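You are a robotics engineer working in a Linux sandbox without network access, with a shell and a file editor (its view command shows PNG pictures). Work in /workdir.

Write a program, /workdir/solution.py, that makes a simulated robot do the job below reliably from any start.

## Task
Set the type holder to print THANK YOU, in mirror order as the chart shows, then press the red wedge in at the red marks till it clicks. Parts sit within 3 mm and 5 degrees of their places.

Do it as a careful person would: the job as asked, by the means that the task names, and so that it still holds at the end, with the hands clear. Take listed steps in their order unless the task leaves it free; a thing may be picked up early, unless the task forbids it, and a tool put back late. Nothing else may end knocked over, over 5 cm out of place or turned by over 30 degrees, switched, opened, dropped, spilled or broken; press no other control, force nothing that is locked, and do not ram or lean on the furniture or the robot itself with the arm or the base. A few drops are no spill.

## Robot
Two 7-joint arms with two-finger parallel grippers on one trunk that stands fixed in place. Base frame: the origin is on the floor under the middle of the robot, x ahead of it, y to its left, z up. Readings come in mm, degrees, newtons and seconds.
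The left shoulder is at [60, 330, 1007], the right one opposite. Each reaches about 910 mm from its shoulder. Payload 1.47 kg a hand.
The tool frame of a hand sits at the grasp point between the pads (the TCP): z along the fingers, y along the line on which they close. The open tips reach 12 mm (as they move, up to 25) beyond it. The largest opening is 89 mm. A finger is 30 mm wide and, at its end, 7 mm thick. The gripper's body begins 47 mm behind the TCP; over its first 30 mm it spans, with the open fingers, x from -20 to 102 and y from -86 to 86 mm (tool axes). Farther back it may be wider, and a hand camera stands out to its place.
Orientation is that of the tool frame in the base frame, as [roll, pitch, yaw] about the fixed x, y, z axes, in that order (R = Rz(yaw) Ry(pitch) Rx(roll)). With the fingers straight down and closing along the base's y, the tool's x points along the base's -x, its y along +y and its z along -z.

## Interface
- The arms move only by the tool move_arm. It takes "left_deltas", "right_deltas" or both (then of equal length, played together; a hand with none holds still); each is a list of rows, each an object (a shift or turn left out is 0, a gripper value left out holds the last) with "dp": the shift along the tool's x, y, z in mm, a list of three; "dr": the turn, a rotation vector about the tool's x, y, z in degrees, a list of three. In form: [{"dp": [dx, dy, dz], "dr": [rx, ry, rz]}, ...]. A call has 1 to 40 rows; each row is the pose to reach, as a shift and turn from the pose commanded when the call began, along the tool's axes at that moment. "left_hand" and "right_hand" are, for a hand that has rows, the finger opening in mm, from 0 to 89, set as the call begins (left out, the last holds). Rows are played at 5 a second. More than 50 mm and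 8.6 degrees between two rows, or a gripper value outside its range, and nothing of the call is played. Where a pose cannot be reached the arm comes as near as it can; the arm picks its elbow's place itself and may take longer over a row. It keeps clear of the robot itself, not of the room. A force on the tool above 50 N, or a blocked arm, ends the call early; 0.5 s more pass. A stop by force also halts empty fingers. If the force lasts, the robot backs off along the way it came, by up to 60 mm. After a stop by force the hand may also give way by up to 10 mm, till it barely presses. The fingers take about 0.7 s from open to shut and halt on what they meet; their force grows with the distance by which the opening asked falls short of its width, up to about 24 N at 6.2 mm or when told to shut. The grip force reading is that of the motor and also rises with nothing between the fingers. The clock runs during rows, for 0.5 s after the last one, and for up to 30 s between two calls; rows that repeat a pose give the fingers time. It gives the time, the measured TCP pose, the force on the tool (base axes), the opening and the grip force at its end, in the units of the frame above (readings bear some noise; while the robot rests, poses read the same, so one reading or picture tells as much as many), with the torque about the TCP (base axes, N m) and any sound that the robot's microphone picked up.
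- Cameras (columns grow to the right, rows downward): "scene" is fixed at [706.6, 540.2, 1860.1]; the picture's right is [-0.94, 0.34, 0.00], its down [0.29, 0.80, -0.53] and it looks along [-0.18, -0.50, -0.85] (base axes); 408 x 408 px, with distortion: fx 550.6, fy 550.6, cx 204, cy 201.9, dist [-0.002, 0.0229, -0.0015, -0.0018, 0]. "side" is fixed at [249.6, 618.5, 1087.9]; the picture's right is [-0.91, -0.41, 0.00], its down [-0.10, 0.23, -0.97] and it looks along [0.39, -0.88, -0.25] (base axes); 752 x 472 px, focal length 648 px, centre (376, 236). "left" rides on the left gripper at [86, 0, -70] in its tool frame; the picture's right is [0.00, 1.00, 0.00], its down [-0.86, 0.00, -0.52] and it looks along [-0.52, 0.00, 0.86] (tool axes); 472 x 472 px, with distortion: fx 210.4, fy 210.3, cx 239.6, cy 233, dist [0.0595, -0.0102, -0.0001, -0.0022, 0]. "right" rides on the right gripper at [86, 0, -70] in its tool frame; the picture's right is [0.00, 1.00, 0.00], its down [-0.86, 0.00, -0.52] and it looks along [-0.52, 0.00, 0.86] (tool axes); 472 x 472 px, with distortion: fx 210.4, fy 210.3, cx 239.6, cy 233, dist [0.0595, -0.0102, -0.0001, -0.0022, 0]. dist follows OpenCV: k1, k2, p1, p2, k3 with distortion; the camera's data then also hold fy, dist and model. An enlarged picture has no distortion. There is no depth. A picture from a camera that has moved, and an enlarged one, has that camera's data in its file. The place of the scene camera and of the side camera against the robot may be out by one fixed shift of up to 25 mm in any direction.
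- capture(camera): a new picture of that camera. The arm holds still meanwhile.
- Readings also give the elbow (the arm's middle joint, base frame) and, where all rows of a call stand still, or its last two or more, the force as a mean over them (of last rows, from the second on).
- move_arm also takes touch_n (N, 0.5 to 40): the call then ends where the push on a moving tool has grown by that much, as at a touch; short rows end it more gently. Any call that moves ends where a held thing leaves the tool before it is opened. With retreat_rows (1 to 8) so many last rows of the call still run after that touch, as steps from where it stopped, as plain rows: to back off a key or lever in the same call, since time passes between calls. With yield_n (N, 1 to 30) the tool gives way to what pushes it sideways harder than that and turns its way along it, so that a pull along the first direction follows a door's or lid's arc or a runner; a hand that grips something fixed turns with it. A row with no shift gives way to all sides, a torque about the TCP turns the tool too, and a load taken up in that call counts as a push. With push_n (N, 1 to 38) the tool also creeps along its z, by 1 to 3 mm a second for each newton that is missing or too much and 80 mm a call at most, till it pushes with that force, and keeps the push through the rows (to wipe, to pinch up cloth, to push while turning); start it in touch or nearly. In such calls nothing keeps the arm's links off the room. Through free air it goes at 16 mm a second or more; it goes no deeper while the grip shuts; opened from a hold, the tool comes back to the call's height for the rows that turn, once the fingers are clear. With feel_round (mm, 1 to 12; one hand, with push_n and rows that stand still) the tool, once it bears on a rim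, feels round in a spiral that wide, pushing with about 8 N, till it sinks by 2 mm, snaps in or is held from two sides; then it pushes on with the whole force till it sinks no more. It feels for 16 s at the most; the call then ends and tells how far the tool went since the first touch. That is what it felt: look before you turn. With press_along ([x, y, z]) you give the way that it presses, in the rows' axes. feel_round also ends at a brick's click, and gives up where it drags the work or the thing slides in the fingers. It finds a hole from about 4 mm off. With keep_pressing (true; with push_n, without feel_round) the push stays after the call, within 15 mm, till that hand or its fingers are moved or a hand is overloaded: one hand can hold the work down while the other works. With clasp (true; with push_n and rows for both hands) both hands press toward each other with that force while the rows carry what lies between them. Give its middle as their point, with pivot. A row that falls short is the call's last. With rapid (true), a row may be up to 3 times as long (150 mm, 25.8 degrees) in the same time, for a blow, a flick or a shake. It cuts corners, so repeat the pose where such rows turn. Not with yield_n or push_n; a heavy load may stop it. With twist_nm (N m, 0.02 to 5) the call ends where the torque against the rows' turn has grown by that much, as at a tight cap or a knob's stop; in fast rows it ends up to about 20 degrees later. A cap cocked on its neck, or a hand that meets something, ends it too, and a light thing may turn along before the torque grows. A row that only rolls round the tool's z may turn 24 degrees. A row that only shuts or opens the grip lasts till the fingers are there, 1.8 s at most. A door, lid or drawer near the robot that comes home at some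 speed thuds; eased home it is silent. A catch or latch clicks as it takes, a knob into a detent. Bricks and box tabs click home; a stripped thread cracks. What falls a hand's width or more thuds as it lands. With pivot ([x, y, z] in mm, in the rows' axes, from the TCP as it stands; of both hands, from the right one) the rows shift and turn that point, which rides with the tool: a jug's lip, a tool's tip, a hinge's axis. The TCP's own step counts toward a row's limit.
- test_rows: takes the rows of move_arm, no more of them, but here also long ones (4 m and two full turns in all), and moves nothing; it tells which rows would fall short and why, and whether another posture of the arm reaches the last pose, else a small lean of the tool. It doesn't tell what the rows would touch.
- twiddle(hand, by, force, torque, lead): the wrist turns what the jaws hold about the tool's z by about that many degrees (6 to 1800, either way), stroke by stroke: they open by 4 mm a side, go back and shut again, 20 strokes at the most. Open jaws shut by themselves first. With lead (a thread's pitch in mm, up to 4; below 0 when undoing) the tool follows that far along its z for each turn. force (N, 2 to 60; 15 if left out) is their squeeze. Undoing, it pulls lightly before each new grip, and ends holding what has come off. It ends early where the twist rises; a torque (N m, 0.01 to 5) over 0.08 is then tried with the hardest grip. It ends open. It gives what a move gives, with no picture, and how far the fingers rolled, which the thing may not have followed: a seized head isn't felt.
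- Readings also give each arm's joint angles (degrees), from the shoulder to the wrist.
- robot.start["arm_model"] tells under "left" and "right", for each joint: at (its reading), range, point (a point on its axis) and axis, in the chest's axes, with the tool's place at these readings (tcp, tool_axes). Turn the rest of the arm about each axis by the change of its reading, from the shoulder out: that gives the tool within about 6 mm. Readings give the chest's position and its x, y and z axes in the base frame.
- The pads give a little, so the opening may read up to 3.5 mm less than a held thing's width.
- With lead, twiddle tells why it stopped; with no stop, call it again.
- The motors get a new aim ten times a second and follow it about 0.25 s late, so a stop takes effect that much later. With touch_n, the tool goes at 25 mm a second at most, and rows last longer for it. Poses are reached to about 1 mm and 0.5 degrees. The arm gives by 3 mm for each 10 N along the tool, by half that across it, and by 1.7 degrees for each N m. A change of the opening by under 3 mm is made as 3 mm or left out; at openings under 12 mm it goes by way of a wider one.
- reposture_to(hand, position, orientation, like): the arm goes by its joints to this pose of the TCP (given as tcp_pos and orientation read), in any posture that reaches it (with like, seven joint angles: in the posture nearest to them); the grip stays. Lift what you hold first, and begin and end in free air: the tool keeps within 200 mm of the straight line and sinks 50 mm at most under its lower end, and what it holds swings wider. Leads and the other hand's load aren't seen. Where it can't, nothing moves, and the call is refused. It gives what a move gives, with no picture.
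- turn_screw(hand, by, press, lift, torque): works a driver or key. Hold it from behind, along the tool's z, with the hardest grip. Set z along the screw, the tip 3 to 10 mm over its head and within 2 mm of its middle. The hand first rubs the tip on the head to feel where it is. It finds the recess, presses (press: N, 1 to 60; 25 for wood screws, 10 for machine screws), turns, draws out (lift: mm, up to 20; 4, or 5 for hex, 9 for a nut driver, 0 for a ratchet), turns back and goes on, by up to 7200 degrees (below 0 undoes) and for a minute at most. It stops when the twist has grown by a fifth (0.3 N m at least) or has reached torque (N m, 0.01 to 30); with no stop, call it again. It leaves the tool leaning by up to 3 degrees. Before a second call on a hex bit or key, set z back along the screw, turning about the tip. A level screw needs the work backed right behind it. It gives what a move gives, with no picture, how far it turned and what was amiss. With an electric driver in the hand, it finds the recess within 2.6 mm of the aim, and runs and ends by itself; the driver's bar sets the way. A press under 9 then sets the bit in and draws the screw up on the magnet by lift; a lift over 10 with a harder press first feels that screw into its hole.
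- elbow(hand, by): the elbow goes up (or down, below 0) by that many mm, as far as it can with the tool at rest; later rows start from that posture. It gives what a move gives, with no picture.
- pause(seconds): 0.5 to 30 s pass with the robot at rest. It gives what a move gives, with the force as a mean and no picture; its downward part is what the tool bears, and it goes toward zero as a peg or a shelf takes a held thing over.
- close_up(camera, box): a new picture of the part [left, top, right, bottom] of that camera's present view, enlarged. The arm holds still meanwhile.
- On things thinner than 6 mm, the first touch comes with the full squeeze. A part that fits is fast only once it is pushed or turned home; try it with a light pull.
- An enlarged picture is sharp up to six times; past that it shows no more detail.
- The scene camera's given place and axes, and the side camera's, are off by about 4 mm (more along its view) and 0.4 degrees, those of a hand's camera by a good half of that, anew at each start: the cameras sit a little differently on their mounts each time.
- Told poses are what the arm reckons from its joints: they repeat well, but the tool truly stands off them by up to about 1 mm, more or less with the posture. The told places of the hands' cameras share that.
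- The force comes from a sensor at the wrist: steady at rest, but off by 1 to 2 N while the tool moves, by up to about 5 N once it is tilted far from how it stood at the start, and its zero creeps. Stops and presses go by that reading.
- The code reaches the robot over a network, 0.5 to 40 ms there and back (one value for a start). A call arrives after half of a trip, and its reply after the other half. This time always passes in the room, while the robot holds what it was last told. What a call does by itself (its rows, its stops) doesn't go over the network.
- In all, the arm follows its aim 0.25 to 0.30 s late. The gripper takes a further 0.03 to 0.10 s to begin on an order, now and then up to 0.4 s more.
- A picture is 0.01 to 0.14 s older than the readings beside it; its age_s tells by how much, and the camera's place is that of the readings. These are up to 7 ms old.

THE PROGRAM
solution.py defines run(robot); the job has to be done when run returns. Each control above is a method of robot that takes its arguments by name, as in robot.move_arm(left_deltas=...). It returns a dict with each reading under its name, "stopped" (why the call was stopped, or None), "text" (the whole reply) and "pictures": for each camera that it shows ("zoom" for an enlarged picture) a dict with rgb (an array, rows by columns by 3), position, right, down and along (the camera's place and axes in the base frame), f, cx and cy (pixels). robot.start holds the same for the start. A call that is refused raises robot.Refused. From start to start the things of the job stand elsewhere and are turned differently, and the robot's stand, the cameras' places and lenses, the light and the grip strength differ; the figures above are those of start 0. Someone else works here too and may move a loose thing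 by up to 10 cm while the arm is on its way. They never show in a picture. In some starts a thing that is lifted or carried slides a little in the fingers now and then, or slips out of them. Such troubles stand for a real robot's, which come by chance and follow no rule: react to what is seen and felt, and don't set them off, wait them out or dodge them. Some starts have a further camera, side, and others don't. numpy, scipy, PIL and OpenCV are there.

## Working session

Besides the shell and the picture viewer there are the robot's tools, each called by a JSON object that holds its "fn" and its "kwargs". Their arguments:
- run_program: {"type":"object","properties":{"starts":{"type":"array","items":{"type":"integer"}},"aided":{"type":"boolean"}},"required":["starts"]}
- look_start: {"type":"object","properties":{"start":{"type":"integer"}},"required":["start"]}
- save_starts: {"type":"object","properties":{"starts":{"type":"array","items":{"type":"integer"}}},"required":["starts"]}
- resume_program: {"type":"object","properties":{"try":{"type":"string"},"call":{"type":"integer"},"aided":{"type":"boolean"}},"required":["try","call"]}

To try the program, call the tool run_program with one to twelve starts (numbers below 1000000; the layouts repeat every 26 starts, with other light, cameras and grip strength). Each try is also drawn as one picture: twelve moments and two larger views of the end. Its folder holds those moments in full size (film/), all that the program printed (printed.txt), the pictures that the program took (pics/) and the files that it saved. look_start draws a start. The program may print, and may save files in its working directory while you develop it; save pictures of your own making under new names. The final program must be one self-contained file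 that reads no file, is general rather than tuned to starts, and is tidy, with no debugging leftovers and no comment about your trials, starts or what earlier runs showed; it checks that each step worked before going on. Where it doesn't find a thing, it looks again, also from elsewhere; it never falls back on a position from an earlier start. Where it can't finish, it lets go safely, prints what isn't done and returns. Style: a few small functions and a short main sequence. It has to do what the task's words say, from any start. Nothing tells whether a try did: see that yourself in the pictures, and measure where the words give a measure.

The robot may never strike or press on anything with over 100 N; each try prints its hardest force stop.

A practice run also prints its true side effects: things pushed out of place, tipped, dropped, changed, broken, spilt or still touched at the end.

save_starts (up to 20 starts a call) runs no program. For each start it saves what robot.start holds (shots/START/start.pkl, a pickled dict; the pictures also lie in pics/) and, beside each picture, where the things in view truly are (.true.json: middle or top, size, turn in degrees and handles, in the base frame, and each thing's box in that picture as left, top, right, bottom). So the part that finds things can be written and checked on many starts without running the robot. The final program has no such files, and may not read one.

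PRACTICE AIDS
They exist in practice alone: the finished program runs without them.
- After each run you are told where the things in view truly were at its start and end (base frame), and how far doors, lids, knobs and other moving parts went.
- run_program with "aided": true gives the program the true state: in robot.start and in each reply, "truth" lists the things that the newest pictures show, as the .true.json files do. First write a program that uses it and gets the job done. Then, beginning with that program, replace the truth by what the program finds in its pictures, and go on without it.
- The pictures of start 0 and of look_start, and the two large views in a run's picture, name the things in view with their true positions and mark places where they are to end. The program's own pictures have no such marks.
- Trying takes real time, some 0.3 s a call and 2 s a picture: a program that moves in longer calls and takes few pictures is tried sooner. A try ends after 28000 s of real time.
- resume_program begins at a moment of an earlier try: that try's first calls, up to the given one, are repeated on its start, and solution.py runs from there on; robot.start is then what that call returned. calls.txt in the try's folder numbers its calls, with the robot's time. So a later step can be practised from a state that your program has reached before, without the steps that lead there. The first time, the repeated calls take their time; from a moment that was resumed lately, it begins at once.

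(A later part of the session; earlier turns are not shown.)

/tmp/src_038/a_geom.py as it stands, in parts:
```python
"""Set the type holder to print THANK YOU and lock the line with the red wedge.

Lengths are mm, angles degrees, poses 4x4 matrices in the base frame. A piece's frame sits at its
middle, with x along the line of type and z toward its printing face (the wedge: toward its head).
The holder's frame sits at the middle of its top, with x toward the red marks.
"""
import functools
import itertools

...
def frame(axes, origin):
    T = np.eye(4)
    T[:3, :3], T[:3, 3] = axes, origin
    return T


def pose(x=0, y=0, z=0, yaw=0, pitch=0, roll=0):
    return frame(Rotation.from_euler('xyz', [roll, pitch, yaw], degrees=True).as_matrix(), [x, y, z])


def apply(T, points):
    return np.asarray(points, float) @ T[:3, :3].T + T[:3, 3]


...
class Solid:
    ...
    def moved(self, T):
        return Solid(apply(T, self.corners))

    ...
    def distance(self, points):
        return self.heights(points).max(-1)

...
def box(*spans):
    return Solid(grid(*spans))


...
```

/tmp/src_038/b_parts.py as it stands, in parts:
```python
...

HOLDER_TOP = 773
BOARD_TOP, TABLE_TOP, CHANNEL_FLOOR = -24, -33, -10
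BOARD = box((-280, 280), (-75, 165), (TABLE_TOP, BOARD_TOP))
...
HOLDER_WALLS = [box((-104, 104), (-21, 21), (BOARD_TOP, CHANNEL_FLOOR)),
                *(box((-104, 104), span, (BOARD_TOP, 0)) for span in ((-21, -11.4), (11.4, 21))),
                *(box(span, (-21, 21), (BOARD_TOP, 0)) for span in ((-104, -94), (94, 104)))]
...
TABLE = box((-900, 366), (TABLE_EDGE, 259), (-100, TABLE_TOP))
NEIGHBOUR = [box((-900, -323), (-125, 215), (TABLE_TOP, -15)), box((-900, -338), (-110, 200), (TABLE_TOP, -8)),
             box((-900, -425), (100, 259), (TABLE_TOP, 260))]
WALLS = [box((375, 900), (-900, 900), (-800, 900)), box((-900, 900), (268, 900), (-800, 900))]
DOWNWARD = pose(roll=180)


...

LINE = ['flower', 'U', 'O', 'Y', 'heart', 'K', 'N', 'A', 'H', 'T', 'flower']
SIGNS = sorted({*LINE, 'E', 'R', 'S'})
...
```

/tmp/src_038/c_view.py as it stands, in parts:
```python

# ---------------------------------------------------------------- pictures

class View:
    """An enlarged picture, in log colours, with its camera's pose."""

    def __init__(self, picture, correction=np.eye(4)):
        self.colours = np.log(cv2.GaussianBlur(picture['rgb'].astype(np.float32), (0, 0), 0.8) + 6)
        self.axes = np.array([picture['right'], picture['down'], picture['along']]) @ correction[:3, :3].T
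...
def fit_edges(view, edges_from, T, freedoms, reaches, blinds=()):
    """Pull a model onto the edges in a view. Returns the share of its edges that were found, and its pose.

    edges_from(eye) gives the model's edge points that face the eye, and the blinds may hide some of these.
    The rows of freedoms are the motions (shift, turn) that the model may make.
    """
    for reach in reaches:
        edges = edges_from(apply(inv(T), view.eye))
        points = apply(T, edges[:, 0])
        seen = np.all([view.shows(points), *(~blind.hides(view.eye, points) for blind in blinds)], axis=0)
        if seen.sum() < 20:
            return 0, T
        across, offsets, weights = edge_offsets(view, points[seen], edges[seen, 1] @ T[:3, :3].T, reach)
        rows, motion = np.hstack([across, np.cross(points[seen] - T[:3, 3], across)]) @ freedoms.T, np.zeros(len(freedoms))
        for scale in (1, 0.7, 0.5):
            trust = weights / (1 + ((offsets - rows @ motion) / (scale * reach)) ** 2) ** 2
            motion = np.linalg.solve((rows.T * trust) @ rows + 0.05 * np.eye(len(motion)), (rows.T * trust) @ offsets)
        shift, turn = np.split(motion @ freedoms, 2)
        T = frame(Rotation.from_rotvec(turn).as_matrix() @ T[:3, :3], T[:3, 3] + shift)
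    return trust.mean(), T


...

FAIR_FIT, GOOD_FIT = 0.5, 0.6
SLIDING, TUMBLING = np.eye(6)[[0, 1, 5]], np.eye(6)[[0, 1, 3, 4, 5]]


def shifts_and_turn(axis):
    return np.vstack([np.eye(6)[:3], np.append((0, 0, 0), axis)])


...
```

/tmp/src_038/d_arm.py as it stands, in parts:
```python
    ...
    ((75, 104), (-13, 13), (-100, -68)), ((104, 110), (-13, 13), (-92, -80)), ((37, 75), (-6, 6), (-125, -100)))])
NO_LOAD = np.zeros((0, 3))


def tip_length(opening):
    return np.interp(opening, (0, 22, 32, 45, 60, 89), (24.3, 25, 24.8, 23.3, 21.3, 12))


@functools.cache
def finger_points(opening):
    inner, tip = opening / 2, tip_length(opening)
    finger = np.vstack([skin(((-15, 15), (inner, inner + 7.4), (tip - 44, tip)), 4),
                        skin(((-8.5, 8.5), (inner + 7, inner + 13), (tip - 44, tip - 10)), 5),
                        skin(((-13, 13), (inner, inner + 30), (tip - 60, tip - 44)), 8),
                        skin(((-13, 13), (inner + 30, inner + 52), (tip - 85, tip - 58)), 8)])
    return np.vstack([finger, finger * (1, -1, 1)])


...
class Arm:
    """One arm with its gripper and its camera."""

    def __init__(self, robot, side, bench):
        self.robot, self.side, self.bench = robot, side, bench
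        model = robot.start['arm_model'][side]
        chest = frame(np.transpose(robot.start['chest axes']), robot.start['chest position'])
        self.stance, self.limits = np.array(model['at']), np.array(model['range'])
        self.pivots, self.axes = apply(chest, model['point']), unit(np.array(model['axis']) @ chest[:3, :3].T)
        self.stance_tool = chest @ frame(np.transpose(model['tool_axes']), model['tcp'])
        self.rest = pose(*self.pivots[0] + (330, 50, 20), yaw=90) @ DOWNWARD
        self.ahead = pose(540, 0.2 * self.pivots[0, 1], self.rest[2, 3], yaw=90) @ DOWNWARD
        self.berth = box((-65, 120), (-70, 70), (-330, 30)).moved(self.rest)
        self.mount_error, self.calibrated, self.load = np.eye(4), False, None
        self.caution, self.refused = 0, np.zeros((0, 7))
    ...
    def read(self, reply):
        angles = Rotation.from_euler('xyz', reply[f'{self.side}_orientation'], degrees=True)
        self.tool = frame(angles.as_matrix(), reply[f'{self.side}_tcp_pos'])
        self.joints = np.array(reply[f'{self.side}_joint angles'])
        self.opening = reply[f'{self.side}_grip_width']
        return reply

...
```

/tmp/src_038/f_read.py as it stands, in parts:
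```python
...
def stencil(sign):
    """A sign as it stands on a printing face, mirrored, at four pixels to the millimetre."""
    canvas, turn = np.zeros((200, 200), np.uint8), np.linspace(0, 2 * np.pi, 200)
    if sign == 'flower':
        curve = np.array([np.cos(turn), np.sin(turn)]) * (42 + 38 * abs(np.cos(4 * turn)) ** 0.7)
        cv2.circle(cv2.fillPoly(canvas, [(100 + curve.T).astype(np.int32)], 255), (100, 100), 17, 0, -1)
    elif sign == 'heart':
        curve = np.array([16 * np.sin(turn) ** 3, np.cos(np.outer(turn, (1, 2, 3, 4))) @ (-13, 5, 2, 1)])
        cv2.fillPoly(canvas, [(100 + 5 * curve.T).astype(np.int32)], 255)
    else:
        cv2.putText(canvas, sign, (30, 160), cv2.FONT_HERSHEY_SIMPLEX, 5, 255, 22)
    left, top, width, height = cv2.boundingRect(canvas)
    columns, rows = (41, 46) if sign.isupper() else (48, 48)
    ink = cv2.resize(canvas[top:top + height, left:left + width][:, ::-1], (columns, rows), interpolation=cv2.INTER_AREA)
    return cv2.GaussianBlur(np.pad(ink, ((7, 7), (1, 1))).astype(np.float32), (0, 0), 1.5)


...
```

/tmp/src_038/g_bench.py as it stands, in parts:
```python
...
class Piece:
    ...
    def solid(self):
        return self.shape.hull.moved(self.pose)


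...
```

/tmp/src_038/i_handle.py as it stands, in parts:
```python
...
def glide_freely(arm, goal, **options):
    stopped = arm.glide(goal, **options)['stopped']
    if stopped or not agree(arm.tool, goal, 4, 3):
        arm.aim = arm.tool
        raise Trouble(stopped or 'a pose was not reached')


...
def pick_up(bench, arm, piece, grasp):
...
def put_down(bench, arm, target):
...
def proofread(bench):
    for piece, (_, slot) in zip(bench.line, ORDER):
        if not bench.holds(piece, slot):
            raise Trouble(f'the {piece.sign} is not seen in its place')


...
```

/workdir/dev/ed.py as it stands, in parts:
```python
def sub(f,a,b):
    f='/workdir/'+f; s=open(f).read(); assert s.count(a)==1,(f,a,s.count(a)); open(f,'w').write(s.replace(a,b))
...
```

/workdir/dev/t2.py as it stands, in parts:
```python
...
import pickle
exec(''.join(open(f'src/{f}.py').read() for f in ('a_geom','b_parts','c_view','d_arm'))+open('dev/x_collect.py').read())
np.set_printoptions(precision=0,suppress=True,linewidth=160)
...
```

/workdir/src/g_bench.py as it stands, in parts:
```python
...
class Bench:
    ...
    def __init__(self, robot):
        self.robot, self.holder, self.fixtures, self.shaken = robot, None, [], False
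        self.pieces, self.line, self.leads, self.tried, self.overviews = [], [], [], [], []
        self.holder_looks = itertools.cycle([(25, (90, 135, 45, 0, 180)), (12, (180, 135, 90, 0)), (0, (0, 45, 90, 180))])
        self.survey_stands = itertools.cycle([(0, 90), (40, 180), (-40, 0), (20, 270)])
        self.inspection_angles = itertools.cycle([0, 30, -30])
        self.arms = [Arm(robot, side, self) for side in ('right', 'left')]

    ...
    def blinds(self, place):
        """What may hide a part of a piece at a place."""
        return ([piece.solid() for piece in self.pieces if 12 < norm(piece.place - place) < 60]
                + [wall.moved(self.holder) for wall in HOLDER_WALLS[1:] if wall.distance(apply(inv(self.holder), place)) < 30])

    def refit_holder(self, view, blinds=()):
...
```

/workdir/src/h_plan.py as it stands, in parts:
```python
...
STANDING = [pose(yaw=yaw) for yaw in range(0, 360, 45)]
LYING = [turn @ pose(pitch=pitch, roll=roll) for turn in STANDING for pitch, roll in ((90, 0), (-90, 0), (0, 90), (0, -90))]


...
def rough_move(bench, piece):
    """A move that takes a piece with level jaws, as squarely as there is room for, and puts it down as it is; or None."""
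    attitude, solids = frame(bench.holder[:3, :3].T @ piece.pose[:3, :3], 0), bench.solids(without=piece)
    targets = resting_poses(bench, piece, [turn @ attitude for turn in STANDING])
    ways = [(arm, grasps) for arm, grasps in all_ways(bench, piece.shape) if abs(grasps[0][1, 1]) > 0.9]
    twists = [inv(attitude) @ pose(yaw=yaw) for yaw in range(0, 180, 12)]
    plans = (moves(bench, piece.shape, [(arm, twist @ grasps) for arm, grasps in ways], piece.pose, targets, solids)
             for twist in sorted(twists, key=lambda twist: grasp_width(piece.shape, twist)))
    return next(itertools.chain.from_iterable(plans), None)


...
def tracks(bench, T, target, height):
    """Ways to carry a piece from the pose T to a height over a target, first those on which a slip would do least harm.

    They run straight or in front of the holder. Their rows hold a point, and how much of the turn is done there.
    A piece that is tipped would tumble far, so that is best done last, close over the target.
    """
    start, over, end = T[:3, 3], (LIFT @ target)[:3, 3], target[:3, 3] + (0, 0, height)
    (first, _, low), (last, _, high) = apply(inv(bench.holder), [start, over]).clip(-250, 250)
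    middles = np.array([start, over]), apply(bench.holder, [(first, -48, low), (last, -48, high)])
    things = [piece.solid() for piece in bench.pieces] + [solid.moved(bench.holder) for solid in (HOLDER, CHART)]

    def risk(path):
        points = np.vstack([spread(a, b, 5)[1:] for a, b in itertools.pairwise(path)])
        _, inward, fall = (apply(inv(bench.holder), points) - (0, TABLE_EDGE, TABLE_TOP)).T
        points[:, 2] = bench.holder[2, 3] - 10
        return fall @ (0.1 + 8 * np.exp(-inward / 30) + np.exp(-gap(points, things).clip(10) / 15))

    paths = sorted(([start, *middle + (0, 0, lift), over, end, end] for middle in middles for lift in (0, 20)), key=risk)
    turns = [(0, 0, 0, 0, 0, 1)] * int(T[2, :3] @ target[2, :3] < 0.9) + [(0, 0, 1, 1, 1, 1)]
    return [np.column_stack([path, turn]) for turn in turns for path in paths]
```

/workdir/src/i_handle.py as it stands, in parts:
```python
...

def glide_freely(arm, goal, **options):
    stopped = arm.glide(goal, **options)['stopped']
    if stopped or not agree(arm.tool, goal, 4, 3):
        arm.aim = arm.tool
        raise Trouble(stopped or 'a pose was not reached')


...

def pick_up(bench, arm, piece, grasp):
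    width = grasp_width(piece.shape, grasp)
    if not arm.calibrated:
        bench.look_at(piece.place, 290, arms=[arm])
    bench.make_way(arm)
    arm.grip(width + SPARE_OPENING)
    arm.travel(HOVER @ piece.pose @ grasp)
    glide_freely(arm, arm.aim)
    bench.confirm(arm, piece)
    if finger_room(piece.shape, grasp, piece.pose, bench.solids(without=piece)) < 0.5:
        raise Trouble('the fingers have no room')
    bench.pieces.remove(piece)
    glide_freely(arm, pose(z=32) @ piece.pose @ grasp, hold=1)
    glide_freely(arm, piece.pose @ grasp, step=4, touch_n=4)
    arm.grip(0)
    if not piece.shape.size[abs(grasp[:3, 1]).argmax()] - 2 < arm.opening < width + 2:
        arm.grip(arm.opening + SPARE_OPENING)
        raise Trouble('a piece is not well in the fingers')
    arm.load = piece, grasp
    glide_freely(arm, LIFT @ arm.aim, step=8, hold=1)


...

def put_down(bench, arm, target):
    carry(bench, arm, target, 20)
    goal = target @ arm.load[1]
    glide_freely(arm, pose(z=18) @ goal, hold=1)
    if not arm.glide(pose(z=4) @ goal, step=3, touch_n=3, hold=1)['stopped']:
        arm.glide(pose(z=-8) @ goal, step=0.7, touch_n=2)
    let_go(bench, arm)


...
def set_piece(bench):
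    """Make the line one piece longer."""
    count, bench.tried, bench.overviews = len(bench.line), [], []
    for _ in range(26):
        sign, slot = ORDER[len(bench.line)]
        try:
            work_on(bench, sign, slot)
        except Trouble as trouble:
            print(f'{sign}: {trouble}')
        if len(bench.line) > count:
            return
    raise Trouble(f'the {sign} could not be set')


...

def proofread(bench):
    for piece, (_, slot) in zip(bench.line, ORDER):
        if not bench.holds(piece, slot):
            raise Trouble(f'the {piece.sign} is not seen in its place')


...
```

```bash
cd /workdir && python3 - <<'EOF'
exec(open('/workdir/dev/ed.py').read())
sub('src/a_geom.py','''lock the line with the red wedge.

Lengths''','''lock the line with the red wedge.

The hand cameras find the holder and the loose pieces and read their signs. The pieces are set one by one,
from the far end of the channel toward the red marks; one that lies on its side is first stood up on the
board. Each is looked at before it is taken, in the fingers, and in its slot. Last, the wedge is pressed
till it clicks and the line is read once more.

Lengths''')
sub('src/b_parts.py','''HOLDER_TOP = 773
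BOARD_TOP''','''HOLDER_TOP = 773  # about; the true height is felt

# The holder and what stands round it, in the holder's frame.
BOARD_TOP''')
sub('src/b_parts.py','''DOWNWARD = pose(roll=180)
''','')
sub('src/b_parts.py','''LINE = ['flower',''','''# The line as the chart shows it, and the slot of each piece in the holder's frame.
LINE = ['flower',''')
s=open('src/b_parts.py').read().replace('NEIGHBOUR = [box((-900, -323), (-125, 215), (TABLE_TOP, -15)), box((-900, -338), (-110, 200), (TABLE_TOP, -8)),\n             box(','OTHER_THINGS = [box((-900, -323), (-125, 215), (TABLE_TOP, -15)), box((-900, -338), (-110, 200), (TABLE_TOP, -8)),\n                box(')
open('src/b_parts.py','w').write(s)
for f in ('e_find','g_bench'):
    s=open(f'src/{f}.py').read().replace('NEIGHBOUR','OTHER_THINGS'); open(f'src/{f}.py','w').write(s)

sub('src/c_view.py','''        rows, motion = np.hstack([across, np.cross(points[seen] - T[:3, 3], across)]) @ freedoms.T, np.zeros(len(freedoms))
''','''        rows = np.hstack([across, np.cross(points[seen] - T[:3, 3], across)]) @ freedoms.T
        motion = np.zeros(len(freedoms))
''')
sub('src/c_view.py','''FAIR_FIT, GOOD_FIT = 0.5, 0.6
SLIDING, TUMBLING = np.eye(6)[[0, 1, 5]], np.eye(6)[[0, 1, 3, 4, 5]]


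def shifts_and_turn''','''def shifts_and_turn''')
sub('src/c_view.py','''- pictures

class View''','''- pictures

FAIR_FIT, GOOD_FIT = 0.5, 0.6
SLIDING, TUMBLING = np.eye(6)[[0, 1, 5]], np.eye(6)[[0, 1, 3, 4, 5]]


class View''')
sub('src/d_arm.py','''NO_LOAD = np.zeros((0, 3))
''','''DOWNWARD, NO_LOAD = pose(roll=180), np.zeros((0, 3))
''')
sub('src/d_arm.py','''def tip_length(opening):
''','''def tip_length(opening):
    """How far the fingertips reach beyond the grasp point."""
''')
sub('src/d_arm.py','''def finger_points(opening):
''','''def finger_points(opening):
    """Points all over both fingers and their links, in the tool's frame."""
''')
sub('src/d_arm.py','''    """One arm with its gripper and its camera."""
''','''    """One arm with its gripper and its camera.

    The aim is the pose last commanded, and the load is the piece in the fingers with its grasp. The berth is
    the room that the arm takes up at rest. The caution is a margin round the limbs that grows if they meet something.
    """
''')
sub('src/f_read.py','''    ink = cv2.resize(canvas[top:top + height, left:left + width][:, ::-1], (columns, rows), interpolation=cv2.INTER_AREA)
''','''    mirrored = canvas[top:top + height, left:left + width][:, ::-1]
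    ink = cv2.resize(mirrored, (columns, rows), interpolation=cv2.INTER_AREA)
''')
sub('src/g_bench.py','''        self.holder_looks = itertools.cycle([(25, (90, 135, 45, 0, 180)), (12, (180, 135, 90, 0)), (0, (0, 45, 90, 180))])
''','''        self.holder_looks = itertools.cycle([(25, (90, 135, 45, 0, 180)), (12, (180, 135, 90, 0)),
                                             (0, (0, 45, 90, 180))])
''')
sub('src/g_bench.py','''        return ([piece.solid() for piece in self.pieces if 12 < norm(piece.place - place) < 60]
                + [wall.moved(self.holder) for wall in HOLDER_WALLS[1:] if wall.distance(apply(inv(self.holder), place)) < 30])
''','''        walls = [wall for wall in HOLDER_WALLS[1:] if wall.distance(apply(inv(self.holder), place)) < 30]
        return ([piece.solid() for piece in self.pieces if 12 < norm(piece.place - place) < 60]
                + [wall.moved(self.holder) for wall in walls])
''')
sub('src/h_plan.py','''LYING = [turn @ pose(pitch=pitch, roll=roll) for turn in STANDING for pitch, roll in ((90, 0), (-90, 0), (0, 90), (0, -90))]
''','''LYING = [turn @ pose(**{axis: angle}) for turn in STANDING for axis in ('pitch', 'roll') for angle in (90, -90)]
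''')
sub('src/h_plan.py','''    """A move that takes a piece with level jaws, as squarely as there is room for, and puts it down as it is; or None."""
''','''    """A move that takes a piece with level jaws, as squarely as room allows, and puts it down as it is; or None."""
''')
sub('src/h_plan.py','''    paths = sorted(([start, *middle + (0, 0, lift), over, end, end] for middle in middles for lift in (0, 20)), key=risk)
    turns = [(0, 0, 0, 0, 0, 1)] * int(T[2, :3] @ target[2, :3] < 0.9) + [(0, 0, 1, 1, 1, 1)]
    return [np.column_stack([path, turn]) for turn in turns for path in paths]
''','''    paths = [[start, *middle + (0, 0, lift), over, end, end] for middle in middles for lift in (0, 20)]
    on_the_way, at_the_end, is_tipped = (0, 0, 1, 1, 1, 1), (0, 0, 0, 0, 0, 1), T[2, :3] @ target[2, :3] < 0.9
    turns = [at_the_end, on_the_way] if is_tipped else [on_the_way]
    return [np.column_stack([path, turn]) for turn in turns for path in sorted(paths, key=risk)]
''')
sub('src/i_handle.py','''def glide_freely(arm, goal, **options):
''','''def glide_freely(arm, goal, **options):
    """Glide to a pose that has to be reached without a touch."""
''')
sub('src/i_handle.py','''def pick_up(bench, arm, piece, grasp):
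''','''def pick_up(bench, arm, piece, grasp):
    """Hover over a piece, look at it once more, take it and lift it."""
''')
sub('src/i_handle.py','''def put_down(bench, arm, target):
''','''def put_down(bench, arm, target):
    """Lower the piece in the fingers till it touches, and let go of it."""
''')
sub('src/i_handle.py','''def proofread(bench):
''','''def proofread(bench):
    """Look at each piece of the locked line."""
''')
sub('src/i_handle.py','''    except Trouble as trouble:
        print(f'Not done:''','''    except (Trouble, robot.Refused) as trouble:
        print(f'Not done:''')
sub('src/i_handle.py','''    except Trouble as trouble:
        print(f'The hands are''','''    except (Trouble, robot.Refused) as trouble:
        print(f'The hands are''')
EOF
awk 'length>120{print FILENAME": "FNR": "length}' src/*.py; export OMP_NUM_THREADS=1; bash dev/build.sh dev/x_log.py && python3 dev/smoke.py
```

```text
1385 solution.py
smoke ok
```

{"fn": "run_program", "kwargs": {"starts": [333,334,335,336,337,338,339,340,341,342,343,344]}}

```text
start 333: the program ran to its end; ended at 977 s after 687 calls; force stops 0; side effects: none; picture: runs/041_start333/film.png
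truly, at the start (base frame, mm): flower block middle [715.0, -498.0, 753.0], turned 76.0 degrees; letter u block middle [618.0, -42.0, 762.0], turned -173.0 degrees; letter o block middle [612.0, -87.0, 762.0], turned 94.0 degrees; letter y block middle [581.0, -157.0, 748.0], turned 148.0 degrees; heart block middle [623.0, -279.0, 762.0], turned -76.0 degrees; letter k block middle [790.0, 42.0, 762.0], turned -106.0 degrees; letter n block middle [642.0, -479.0, 753.0], turned -134.0 degrees; letter a block middle [572.0, -69.0, 753.0], turned 153.0 degrees; letter h block middle [731.0, -187.0, 762.0], turned -157.0 degrees; letter t block middle [773.0, 91.0, 762.0], turned 90.0 degrees; flower block middle [621.0, -243.0, 762.0], turned -66.0 degrees; red wedge middle [570.0, -262.0, 746.0], turned 131.0 degrees; cream washer middle [592.0, 210.0, 758.0], turned -90.0 degrees; cream washer middle [592.0, 270.0, 758.0], turned -90.0 degrees; door middle [0.0, -572.0, 999.0], turned to 0.0 degrees (shut 0.0, open 100.0); letter e block middle [696.0, 97.0, 762.0], turned -90.0 degrees
truly, at the end (base frame, mm): flower block middle [681.0, -227.0, 776.0], turned 90.0 degrees; letter u block middle [681.0, -84.0, 776.0], turned -90.0 degrees; letter o block middle [681.0, -100.0, 776.0], turned -90.0 degrees; letter y block middle [681.0, -116.0, 776.0], turned -90.0 degrees; heart block middle [681.0, -132.0, 776.0], turned -90.0 degrees; letter k block middle [681.0, -148.0, 776.0], turned -90.0 degrees; letter n block middle [681.0, -164.0, 776.0], turned -90.0 degrees; letter a block middle [681.0, -180.0, 776.0], turned -90.0 degrees; letter h block middle [681.0, -196.0, 776.0], turned -90.0 degrees; letter t block middle [681.0, -212.0, 776.0], turned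 -90.0 degrees; flower block middle [681.0, -68.0, 776.0], turned -90.0 degrees; red wedge middle [681.0, -243.0, 775.0], turned 90.0 degrees; spacer strip middle [578.0, 399.0, 758.0], turned -90.0 degrees; cream washer middle [592.0, 270.0, 758.0], turned -90.0 degrees; spacer strip middle [622.0, 399.0, 758.0], turned -90.0 degrees; spacer strip middle [578.0, 551.0, 758.0], turned -90.0 degrees
truly, parts that move: door turns from 0 (shut) to 100 (open) degrees: 0 at the start, 0 to 0 on the way, 0 at the end
The line is set and the wedge has clicked.

start 334: the program ran to its end; ended at 822 s after 576 calls; force stops 0; side effects: none; picture: runs/041_start334/film.png
truly, at the start (base frame, mm): flower block middle [572.0, -249.0, 762.0], turned 153.0 degrees; letter u block middle [512.0, 21.0, 753.0], turned 12.0 degrees; letter o block middle [648.0, -550.0, 753.0], turned 80.0 degrees; letter y block middle [769.0, 20.0, 762.0], turned 21.0 degrees; heart block middle [584.0, -458.0, 762.0], turned -156.0 degrees; letter k block middle [587.0, 32.0, 762.0], turned 57.0 degrees; letter n block middle [520.0, -292.0, 753.0], turned 26.0 degrees; letter a block middle [544.0, -22.0, 753.0], turned -88.0 degrees; letter h block middle [552.0, -514.0, 753.0], turned 133.0 degrees; letter t block middle [558.0, -130.0, 762.0], turned 81.0 degrees; flower block middle [586.0, -368.0, 762.0], turned -124.0 degrees; red wedge middle [521.0, -243.0, 746.0], turned 116.0 degrees; letter e block middle [646.0, 47.0, 762.0], turned -90.0 degrees; letter s block middle [646.0, -49.0, 762.0], turned -90.0 degrees; cream washer middle [542.0, 160.0, 758.0], turned -90.0 degrees; letter r block middle [701.0, -49.0, 762.0], turned -90.0 degrees
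truly, at the end (base frame, mm): flower block middle [631.0, -118.0, 776.0], turned -90.0 degrees; letter u block middle [631.0, -134.0, 776.0], turned -90.0 degrees; letter o block middle [631.0, -150.0, 776.0], turned -90.0 degrees; letter y block middle [631.0, -166.0, 776.0], turned -90.0 degrees; heart block middle [631.0, -182.0, 776.0], turned -90.0 degrees; letter k block middle [631.0, -198.0, 776.0], turned -90.0 degrees; letter n block middle [631.0, -213.0, 776.0], turned -90.0 degrees; letter a block middle [631.0, -229.0, 776.0], turned -90.0 degrees; letter h block middle [631.0, -245.0, 776.0], turned -90.0 degrees; letter t block middle [631.0, -261.0, 776.0], turned -90.0 degrees; flower block middle [631.0, -277.0, 776.0], turned 90.0 degrees; red wedge middle [631.0, -293.0, 775.0], turned 90.0 degrees; spacer strip middle [528.0, 349.0, 758.0], turned -90.0 degrees; spacer strip middle [572.0, 349.0, 758.0], turned -90.0 degrees; cream washer middle [542.0, 220.0, 758.0], turned -90.0 degrees; type holder middle [631.0, -205.0, 761.0], turned -90.0 degrees
The line is set and the wedge has clicked.

start 335: the program ran to its end; ended at 883 s after 627 calls; force stops 0; side effects: none; picture: runs/041_start335/film.png
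truly, at the start (base frame, mm): flower block middle [612.0, -410.0, 762.0], turned -61.0 degrees; letter u block middle [731.0, -244.0, 762.0], turned 59.0 degrees; letter o block middle [627.0, -270.0, 762.0], turned 131.0 degrees; letter y block middle [574.0, -57.0, 753.0], turned 110.0 degrees; heart block middle [606.0, -218.0, 762.0], turned -98.0 degrees; letter k block middle [626.0, -34.0, 762.0], turned -27.0 degrees; letter n block middle [734.0, -467.0, 751.0], turned 151.0 degrees; letter a block middle [627.0, -108.0, 762.0], turned 138.0 degrees; letter h block middle [807.0, -366.0, 762.0], turned -15.0 degrees; letter t block middle [576.0, 36.0, 753.0], turned -124.0 degrees; flower block middle [614.0, -149.0, 762.0], turned 57.0 degrees; red wedge middle [708.0, -364.0, 755.0], turned 104.0 degrees; type holder middle [681.0, -155.0, 761.0], turned -90.0 degrees; cream washer middle [592.0, 210.0, 758.0], turned -90.0 degrees; type board middle [726.0, -155.0, 747.0], turned -90.0 degrees
truly, at the end (base frame, mm): flower block middle [681.0, -227.0, 776.0], turned -90.0 degrees; letter u block middle [681.0, -84.0, 776.0], turned -90.0 degrees; letter o block middle [681.0, -100.0, 776.0], turned -90.0 degrees; letter y block middle [681.0, -116.0, 776.0], turned -90.0 degrees; heart block middle [681.0, -132.0, 776.0], turned -90.0 degrees; letter k block middle [681.0, -148.0, 776.0], turned -90.0 degrees; letter n block middle [681.0, -164.0, 776.0], turned -90.0 degrees; letter a block middle [681.0, -180.0, 776.0], turned -90.0 degrees; letter h block middle [681.0, -195.0, 776.0], turned -90.0 degrees; letter t block middle [681.0, -211.0, 776.0], turned -90.0 degrees; flower block middle [681.0, -68.0, 776.0], turned -90.0 degrees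; red wedge middle [681.0, -243.0, 775.0], turned 90.0 degrees; spacer strip middle [578.0, 399.0, 758.0], turned -90.0 degrees; cream washer middle [592.0, 270.0, 758.0], turned -90.0 degrees; spacer strip middle [622.0, 399.0, 758.0], turned -90.0 degrees; spacer strip middle [578.0, 551.0, 758.0], turned -90.0 degrees
The line is set and the wedge has clicked.

start 336: the program ran to its end; ended at 928 s after 637 calls; force stops 0; side effects: none; picture: runs/041_start336/film.png
truly, at the start (base frame, mm): flower block middle [526.0, -124.0, 753.0], turned 54.0 degrees; letter u block middle [571.0, -24.0, 762.0], turned 12.0 degrees; letter o block middle [519.0, -337.0, 753.0], turned 123.0 degrees; letter y block middle [533.0, 41.0, 753.0], turned 149.0 degrees; heart block middle [537.0, -250.0, 753.0], turned 37.0 degrees; letter k block middle [692.0, 162.0, 762.0], turned 172.0 degrees; letter n block middle [755.0, -261.0, 762.0], turned -165.0 degrees; letter a block middle [523.0, 175.0, 753.0], turned -99.0 degrees; letter h block middle [700.0, -429.0, 753.0], turned 94.0 degrees; letter t block middle [755.0, 59.0, 762.0], turned 125.0 degrees; flower block middle [530.0, -290.0, 753.0], turned 89.0 degrees; red wedge middle [610.0, -333.0, 755.0], turned 127.0 degrees; type holder middle [631.0, -105.0, 761.0], turned -90.0 degrees; type board middle [676.0, -105.0, 747.0], turned -90.0 degrees; type chart middle [751.0, -105.0, 790.0], turned -90.0 degrees; cream washer middle [542.0, 260.0, 758.0], turned -90.0 degrees
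truly, at the end (base frame, mm): flower block middle [631.0, -18.0, 776.0], turned -90.0 degrees; letter u block middle [631.0, -34.0, 776.0], turned -90.0 degrees; letter o block middle [631.0, -50.0, 776.0], turned -90.0 degrees; letter y block middle [631.0, -66.0, 776.0], turned -90.0 degrees; heart block middle [631.0, -82.0, 776.0], turned -90.0 degrees; letter k block middle [631.0, -98.0, 776.0], turned -90.0 degrees; letter n block middle [632.0, -114.0, 776.0], turned -90.0 degrees; letter a block middle [632.0, -129.0, 776.0], turned -90.0 degrees; letter h block middle [632.0, -145.0, 776.0], turned -90.0 degrees; letter t block middle [631.0, -161.0, 776.0], turned -90.0 degrees; flower block middle [632.0, -177.0, 776.0], turned 90.0 degrees; red wedge middle [631.0, -193.0, 775.0], turned 90.0 degrees; spacer strip middle [528.0, 449.0, 758.0], turned -90.0 degrees; cream washer middle [542.0, 320.0, 758.0], turned -90.0 degrees; cream washer middle [542.0, 260.0, 758.0], turned -90.0 degrees; spacer strip middle [572.0, 449.0, 758.0], turned -90.0 degrees
The line is set and the wedge has clicked.

start 337: the program ran to its end; ended at 775 s after 554 calls; force stops 0; side effects: none; picture: runs/041_start337/film.png
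truly, at the start (base frame, mm): flower block middle [682.0, -503.0, 753.0], turned 4.0 degrees; letter u block middle [565.0, -265.0, 753.0], turned -170.0 degrees; letter o block middle [618.0, -250.0, 762.0], turned -146.0 degrees; letter y block middle [657.0, -31.0, 762.0], turned 89.0 degrees; heart block middle [790.0, -435.0, 762.0], turned -133.0 degrees; letter k block middle [578.0, -36.0, 748.0], turned -18.0 degrees; letter n block middle [719.0, -432.0, 762.0], turned -179.0 degrees; letter a block middle [624.0, -115.0, 762.0], turned -109.0 degrees; letter h block middle [571.0, -313.0, 753.0], turned -149.0 degrees; letter t block middle [572.0, 56.0, 753.0], turned -83.0 degrees; flower block middle [572.0, -471.0, 753.0], turned -48.0 degrees; red wedge middle [730.0, -378.0, 755.0], turned 31.0 degrees; cream washer middle [592.0, 160.0, 758.0], turned -90.0 degrees; letter e block middle [696.0, 47.0, 762.0], turned -90.0 degrees; letter s block middle [696.0, -49.0, 762.0], turned -90.0 degrees; type holder middle [681.0, -205.0, 761.0], turned -90.0 degrees
truly, at the end (base frame, mm): flower block middle [681.0, -278.0, 776.0], turned 90.0 degrees; letter u block middle [681.0, -134.0, 776.0], turned -90.0 degrees; letter o block middle [681.0, -150.0, 776.0], turned -90.0 degrees; letter y block middle [681.0, -166.0, 776.0], turned -90.0 degrees; heart block middle [681.0, -182.0, 776.0], turned -90.0 degrees; letter k block middle [681.0, -198.0, 776.0], turned -90.0 degrees; letter n block middle [681.0, -214.0, 776.0], turned -90.0 degrees; letter a block middle [681.0, -230.0, 776.0], turned -90.0 degrees; letter h block middle [681.0, -246.0, 776.0], turned -90.0 degrees; letter t block middle [681.0, -262.0, 776.0], turned -90.0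 degrees; flower block middle [681.0, -118.0, 776.0], turned -90.0 degrees; red wedge middle [681.0, -293.0, 775.0], turned 91.0 degrees; spacer strip middle [578.0, 349.0, 758.0], turned -90.0 degrees; spacer strip middle [622.0, 349.0, 758.0], turned -90.0 degrees; cream washer middle [592.0, 220.0, 758.0], turned -90.0 degrees; spacer strip middle [622.0, 501.0, 758.0], turned -90.0 degrees
The line is set and the wedge has clicked.

start 338: the program ran to its end; ended at 1195 s after 839 calls; force stops 0; side effects: none; picture: runs/041_start338/film.png
truly, at the start (base frame, mm): flower block middle [578.0, -201.0, 762.0], turned -60.0 degrees; letter u block middle [516.0, 24.0, 753.0], turned 15.0 degrees; letter o block middle [511.0, -80.0, 753.0], turned -102.0 degrees; letter y block middle [528.0, 77.0, 753.0], turned -62.0 degrees; heart block middle [608.0, -407.0, 753.0], turned 126.0 degrees; letter k block middle [682.0, -110.0, 762.0], turned -119.0 degrees; letter n block middle [525.0, -238.0, 748.0], turned -54.0 degrees; letter a block middle [740.0, 126.0, 762.0], turned -72.0 degrees; letter h block middle [526.0, -386.0, 748.0], turned 4.0 degrees; letter t block middle [539.0, 118.0, 751.0], turned 89.0 degrees; flower block middle [573.0, -14.0, 762.0], turned -145.0 degrees; red wedge middle [727.0, -332.0, 755.0], turned -24.0 degrees; cream washer middle [542.0, 260.0, 758.0], turned -90.0 degrees; type holder middle [631.0, -105.0, 761.0], turned -90.0 degrees; cream washer middle [542.0, 320.0, 758.0], turned -90.0 degrees; letter e block middle [646.0, 147.0, 762.0], turned -90.0 degrees
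truly, at the end (base frame, mm): flower block middle [631.0, -177.0, 776.0], turned -90.0 degrees; letter u block middle [631.0, -34.0, 776.0], turned -90.0 degrees; letter o block middle [631.0, -50.0, 776.0], turned -90.0 degrees; letter y block middle [632.0, -66.0, 776.0], turned -90.0 degrees; heart block middle [632.0, -82.0, 776.0], turned -90.0 degrees; letter k block middle [632.0, -98.0, 776.0], turned -90.0 degrees; letter n block middle [632.0, -114.0, 776.0], turned -90.0 degrees; letter a block middle [631.0, -129.0, 776.0], turned -90.0 degrees; letter h block middle [632.0, -145.0, 776.0], turned -90.0 degrees; letter t block middle [632.0, -161.0, 776.0], turned -90.0 degrees; flower block middle [631.0, -18.0, 776.0], turned -90.0 degrees; red wedge middle [631.0, -193.0, 775.0], turned 90.0 degrees; spacer strip middle [528.0, 449.0, 758.0], turned -90.0 degrees; cream washer middle [542.0, 320.0, 758.0], turned -90.0 degrees; cream washer middle [542.0, 260.0, 758.0], turned -90.0 degrees; spacer strip middle [572.0, 449.0, 758.0], turned -90.0 degrees
The line is set and the wedge has clicked.

start 339: the program ran to its end; ended at 866 s after 605 calls; force stops 0; side effects: none; picture: runs/041_start339/film.png
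truly, at the start (base frame, mm): flower block middle [723.0, -408.0, 762.0], turned -177.0 degrees; letter u block middle [568.0, -42.0, 753.0], turned 12.0 degrees; letter o block middle [798.0, -428.0, 762.0], turned 168.0 degrees; letter y block middle [571.0, 55.0, 753.0], turned -87.0 degrees; heart block middle [730.0, -265.0, 762.0], turned -43.0 degrees; letter k block middle [728.0, -60.0, 762.0], turned 106.0 degrees; letter n block middle [630.0, -109.0, 762.0], turned 92.0 degrees; letter a block middle [629.0, -73.0, 762.0], turned 26.0 degrees; letter h block middle [593.0, -492.0, 753.0], turned -105.0 degrees; letter t block middle [583.0, -160.0, 753.0], turned 7.0 degrees; flower block middle [753.0, -361.0, 762.0], turned -141.0 degrees; red wedge middle [546.0, -300.0, 746.0], turned 146.0 degrees; cream washer middle [592.0, 210.0, 758.0], turned -90.0 degrees; cream washer middle [592.0, 270.0, 758.0], turned -90.0 degrees; letter e block middle [696.0, 97.0, 762.0], turned -90.0 degrees; letter s block middle [696.0, 1.0, 762.0], turned -90.0 degrees
truly, at the end (base frame, mm): flower block middle [681.0, -227.0, 776.0], turned 91.0 degrees; letter u block middle [681.0, -84.0, 776.0], turned -90.0 degrees; letter o block middle [681.0, -100.0, 776.0], turned -90.0 degrees; letter y block middle [681.0, -116.0, 776.0], turned -90.0 degrees; heart block middle [681.0, -132.0, 776.0], turned -90.0 degrees; letter k block middle [681.0, -148.0, 776.0], turned -90.0 degrees; letter n block middle [681.0, -164.0, 776.0], turned -90.0 degrees; letter a block middle [681.0, -180.0, 776.0], turned -90.0 degrees; letter h block middle [681.0, -195.0, 776.0], turned -90.0 degrees; letter t block middle [681.0, -211.0, 776.0], turned -89.0 degrees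; flower block middle [681.0, -68.0, 776.0], turned 90.0 degrees; red wedge middle [681.0, -243.0, 775.0], turned 90.0 degrees; spacer strip middle [578.0, 399.0, 758.0], turned -90.0 degrees; cream washer middle [592.0, 270.0, 758.0], turned -90.0 degrees; spacer strip middle [622.0, 399.0, 758.0], turned -90.0 degrees; spacer strip middle [578.0, 551.0, 758.0], turned -90.0 degrees
The line is set and the wedge has clicked.

start 340: the program ran to its end; ended at 1059 s after 740 calls; force stops 0; side effects: none; picture: runs/041_start340/film.png
truly, at the start (base frame, mm): flower block middle [574.0, -166.0, 762.0], turned 102.0 degrees; letter u block middle [683.0, 124.0, 762.0], turned -161.0 degrees; letter o block middle [674.0, -276.0, 762.0], turned 59.0 degrees; letter y block middle [661.0, 87.0, 762.0], turned 92.0 degrees; heart block middle [614.0, -270.0, 762.0], turned -167.0 degrees; letter k block middle [526.0, 12.0, 751.0], turned -81.0 degrees; letter n block middle [766.0, -426.0, 753.0], turned -10.0 degrees; letter a block middle [525.0, 100.0, 753.0], turned 100.0 degrees; letter h block middle [528.0, -177.0, 753.0], turned 8.0 degrees; letter t block middle [521.0, -72.0, 753.0], turned -111.0 degrees; flower block middle [739.0, -308.0, 762.0], turned -8.0 degrees; red wedge middle [681.0, -161.0, 755.0], turned -19.0 degrees; letter s block middle [646.0, 51.0, 762.0], turned -90.0 degrees; letter e block middle [646.0, 147.0, 762.0], turned -90.0 degrees; cream washer middle [542.0, 260.0, 758.0], turned -90.0 degrees; type holder middle [631.0, -105.0, 761.0], turned -90.0 degrees
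truly, at the end (base frame, mm): flower block middle [631.0, -18.0, 776.0], turned 90.0 degrees; letter u block middle [631.0, -34.0, 776.0], turned -90.0 degrees; letter o block middle [631.0, -50.0, 776.0], turned -90.0 degrees; letter y block middle [631.0, -66.0, 776.0], turned -90.0 degrees; heart block middle [631.0, -82.0, 776.0], turned -90.0 degrees; letter k block middle [631.0, -98.0, 776.0], turned -90.0 degrees; letter n block middle [631.0, -114.0, 776.0], turned -90.0 degrees; letter a block middle [631.0, -130.0, 776.0], turned -90.0 degrees; letter h block middle [631.0, -146.0, 776.0], turned -90.0 degrees; letter t block middle [631.0, -162.0, 776.0], turned -90.0 degrees; flower block middle [631.0, -178.0, 776.0], turned 90.0 degrees; red wedge middle [631.0, -193.0, 775.0], turned 90.0 degrees; spacer strip middle [528.0, 449.0, 758.0], turned -90.0 degrees; cream washer middle [542.0, 320.0, 758.0], turned -90.0 degrees; cream washer middle [542.0, 260.0, 758.0], turned -90.0 degrees; spacer strip middle [572.0, 449.0, 758.0], turned -90.0 degrees
The line is set and the wedge has clicked.

start 341: the program ran to its end; ended at 985 s after 690 calls; force stops 0; side effects: none; picture: runs/041_start341/film.png
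truly, at the start (base frame, mm): flower block middle [641.0, -487.0, 753.0], turned -166.0 degrees; letter u block middle [525.0, 109.0, 753.0], turned -138.0 degrees; letter o block middle [576.0, -104.0, 762.0], turned -35.0 degrees; letter y block middle [777.0, 3.0, 762.0], turned -105.0 degrees; heart block middle [533.0, -307.0, 748.0], turned -70.0 degrees; letter k block middle [537.0, -161.0, 753.0], turned -98.0 degrees; letter n block middle [526.0, -425.0, 753.0], turned 103.0 degrees; letter a block middle [687.0, 81.0, 762.0], turned -112.0 degrees; letter h block middle [770.0, -365.0, 762.0], turned -105.0 degrees; letter t block middle [559.0, 20.0, 762.0], turned -159.0 degrees; flower block middle [699.0, -424.0, 762.0], turned 12.0 degrees; red wedge middle [580.0, -249.0, 755.0], turned -176.0 degrees; cream washer middle [542.0, 210.0, 758.0], turned -90.0 degrees; letter e block middle [646.0, 97.0, 762.0], turned -90.0 degrees; cream washer middle [542.0, 270.0, 758.0], turned -90.0 degrees; letter s block middle [646.0, 1.0, 762.0], turned -90.0 degrees
truly, at the end (base frame, mm): flower block middle [631.0, -227.0, 776.0], turned -90.0 degrees; letter u block middle [631.0, -84.0, 776.0], turned -90.0 degrees; letter o block middle [631.0, -100.0, 776.0], turned -90.0 degrees; letter y block middle [631.0, -116.0, 776.0], turned -90.0 degrees; heart block middle [631.0, -132.0, 776.0], turned -90.0 degrees; letter k block middle [631.0, -148.0, 776.0], turned -90.0 degrees; letter n block middle [631.0, -164.0, 776.0], turned -90.0 degrees; letter a block middle [631.0, -180.0, 776.0], turned -90.0 degrees; letter h block middle [631.0, -195.0, 776.0], turned -90.0 degrees; letter t block middle [631.0, -211.0, 776.0], turned -90.0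 degrees; flower block middle [631.0, -68.0, 776.0], turned 90.0 degrees; red wedge middle [631.0, -243.0, 775.0], turned 90.0 degrees; spacer strip middle [528.0, 399.0, 758.0], turned -90.0 degrees; spacer strip middle [572.0, 399.0, 758.0], turned -90.0 degrees; cream washer middle [542.0, 270.0, 758.0], turned -90.0 degrees; spacer strip middle [528.0, 551.0, 758.0], turned -90.0 degrees
The line is set and the wedge has clicked.

start 342: the program ran to its end; ended at 989 s after 677 calls; force stops 0; side effects: none; picture: runs/041_start342/film.png
truly, at the start (base frame, mm): flower block middle [523.0, -302.0, 753.0], turned 12.0 degrees; letter u block middle [519.0, -206.0, 753.0], turned 15.0 degrees; letter o block middle [694.0, -414.0, 753.0], turned 160.0 degrees; letter y block middle [638.0, 86.0, 762.0], turned -72.0 degrees; heart block middle [544.0, -437.0, 753.0], turned -167.0 degrees; letter k block middle [710.0, 135.0, 762.0], turned -90.0 degrees; letter n block middle [687.0, -200.0, 762.0], turned -107.0 degrees; letter a block middle [577.0, 84.0, 762.0], turned -178.0 degrees; letter h block middle [559.0, -286.0, 762.0], turned -175.0 degrees; letter t block middle [779.0, 70.0, 762.0], turned 113.0 degrees; flower block middle [634.0, -430.0, 753.0], turned -101.0 degrees; red wedge middle [561.0, -158.0, 755.0], turned -174.0 degrees; cream washer middle [542.0, 260.0, 758.0], turned -90.0 degrees; cream washer middle [542.0, 320.0, 758.0], turned -90.0 degrees; letter e block middle [646.0, 147.0, 762.0], turned -90.0 degrees; letter s block middle [646.0, 51.0, 762.0], turned -90.0 degrees
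truly, at the end (base frame, mm): flower block middle [632.0, -18.0, 776.0], turned 90.0 degrees; letter u block middle [631.0, -34.0, 776.0], turned -90.0 degrees; letter o block middle [631.0, -50.0, 776.0], turned -90.0 degrees; letter y block middle [631.0, -66.0, 776.0], turned -90.0 degrees; heart block middle [631.0, -82.0, 776.0], turned -90.0 degrees; letter k block middle [631.0, -98.0, 776.0], turned -90.0 degrees; letter n block middle [632.0, -114.0, 776.0], turned -90.0 degrees; letter a block middle [632.0, -129.0, 776.0], turned -90.0 degrees; letter h block middle [632.0, -145.0, 776.0], turned -90.0 degrees; letter t block middle [632.0, -161.0, 776.0], turned -90.0 degrees; flower block middle [632.0, -177.0, 776.0], turned -90.0 degrees; red wedge middle [631.0, -193.0, 775.0], turned 90.0 degrees; spacer strip middle [528.0, 449.0, 758.0], turned -90.0 degrees; cream washer middle [542.0, 320.0, 758.0], turned -90.0 degrees; cream washer middle [542.0, 260.0, 758.0], turned -90.0 degrees; spacer strip middle [572.0, 449.0, 758.0], turned -90.0 degrees
The line is set and the wedge has clicked.

start 343: the program ran to its end; ended at 1007 s after 677 calls; force stops 0; side effects: none; picture: runs/041_start343/film.png
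truly, at the start (base frame, mm): flower block middle [522.0, -97.0, 748.0], turned 152.0 degrees; letter u block middle [573.0, -5.0, 762.0], turned 178.0 degrees; letter o block middle [674.0, -279.0, 762.0], turned -179.0 degrees; letter y block middle [504.0, 27.0, 753.0], turned 44.0 degrees; heart block middle [530.0, -321.0, 753.0], turned -105.0 degrees; letter k block middle [786.0, -36.0, 762.0], turned 68.0 degrees; letter n block middle [612.0, -541.0, 753.0], turned -73.0 degrees; letter a block middle [520.0, -194.0, 753.0], turned -95.0 degrees; letter h block middle [680.0, -546.0, 753.0], turned -17.0 degrees; letter t block middle [515.0, -263.0, 753.0], turned 145.0 degrees; flower block middle [576.0, -286.0, 762.0], turned -19.0 degrees; red wedge middle [522.0, -467.0, 746.0], turned 36.0 degrees; letter s block middle [646.0, -49.0, 762.0], turned -90.0 degrees; letter e block middle [646.0, 47.0, 762.0], turned -90.0 degrees; cream washer middle [542.0, 160.0, 758.0], turned -90.0 degrees; type holder middle [631.0, -205.0, 761.0], turned -90.0 degrees
truly, at the end (base frame, mm): flower block middle [631.0, -277.0, 776.0], turned -90.0 degrees; letter u block middle [631.0, -134.0, 776.0], turned -90.0 degrees; letter o block middle [631.0, -150.0, 776.0], turned -90.0 degrees; letter y block middle [631.0, -166.0, 776.0], turned -90.0 degrees; heart block middle [631.0, -182.0, 776.0], turned -90.0 degrees; letter k block middle [631.0, -198.0, 776.0], turned -90.0 degrees; letter n block middle [631.0, -214.0, 776.0], turned -90.0 degrees; letter a block middle [631.0, -230.0, 776.0], turned -90.0 degrees; letter h block middle [631.0, -246.0, 776.0], turned -90.0 degrees; letter t block middle [631.0, -261.0, 776.0], turned -90.0 degrees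; flower block middle [631.0, -118.0, 776.0], turned 90.0 degrees; red wedge middle [631.0, -293.0, 775.0], turned 90.0 degrees; spacer strip middle [528.0, 349.0, 758.0], turned -90.0 degrees; spacer strip middle [528.0, 501.0, 758.0], turned -90.0 degrees; spacer strip middle [572.0, 349.0, 758.0], turned -90.0 degrees; spacer strip middle [572.0, 501.0, 758.0], turned -90.0 degrees
The line is set and the wedge has clicked.

start 344: the program ran to its end; ended at 1050 s after 725 calls; force stops 0; side effects: none; picture: runs/041_start344/film.png
truly, at the start (base frame, mm): flower block middle [788.0, -282.0, 762.0], turned -116.0 degrees; letter u block middle [582.0, -100.0, 753.0], turned -119.0 degrees; letter o block middle [563.0, -164.0, 753.0], turned -120.0 degrees; letter y block middle [572.0, 151.0, 753.0], turned 42.0 degrees; heart block middle [707.0, -314.0, 762.0], turned -169.0 degrees; letter k block middle [762.0, 198.0, 748.0], turned -14.0 degrees; letter n block middle [582.0, -303.0, 748.0], turned -61.0 degrees; letter a block middle [837.0, 120.0, 762.0], turned -176.0 degrees; letter h block middle [600.0, -416.0, 753.0], turned -60.0 degrees; letter t block middle [575.0, -1.0, 753.0], turned -54.0 degrees; flower block middle [675.0, -433.0, 753.0], turned 43.0 degrees; red wedge middle [571.0, -208.0, 746.0], turned -31.0 degrees; cream washer middle [592.0, 260.0, 758.0], turned -90.0 degrees; cream washer middle [592.0, 320.0, 758.0], turned -90.0 degrees; letter e block middle [696.0, 147.0, 762.0], turned -90.0 degrees; letter s block middle [696.0, 51.0, 762.0], turned -90.0 degrees
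truly, at the end (base frame, mm): flower block middle [681.0, -18.0, 776.0], turned 90.0 degrees; letter u block middle [681.0, -34.0, 776.0], turned -90.0 degrees; letter o block middle [681.0, -50.0, 776.0], turned -90.0 degrees; letter y block middle [681.0, -66.0, 776.0], turned -90.0 degrees; heart block middle [681.0, -82.0, 776.0], turned -90.0 degrees; letter k block middle [681.0, -98.0, 776.0], turned -90.0 degrees; letter n block middle [681.0, -114.0, 776.0], turned -90.0 degrees; letter a block middle [681.0, -129.0, 776.0], turned -90.0 degrees; letter h block middle [681.0, -145.0, 776.0], turned -90.0 degrees; letter t block middle [681.0, -161.0, 776.0], turned -90.0 degrees; flower block middle [681.0, -177.0, 776.0], turned -90.0 degrees; red wedge middle [681.0, -193.0, 775.0], turned 91.0 degrees; spacer strip middle [578.0, 449.0, 758.0], turned -90.0 degrees; cream washer middle [592.0, 320.0, 758.0], turned -90.0 degrees; cream washer middle [592.0, 260.0, 758.0], turned -90.0 degrees; spacer strip middle [622.0, 449.0, 758.0], turned -90.0 degrees
The line is set and the wedge has clicked.
```

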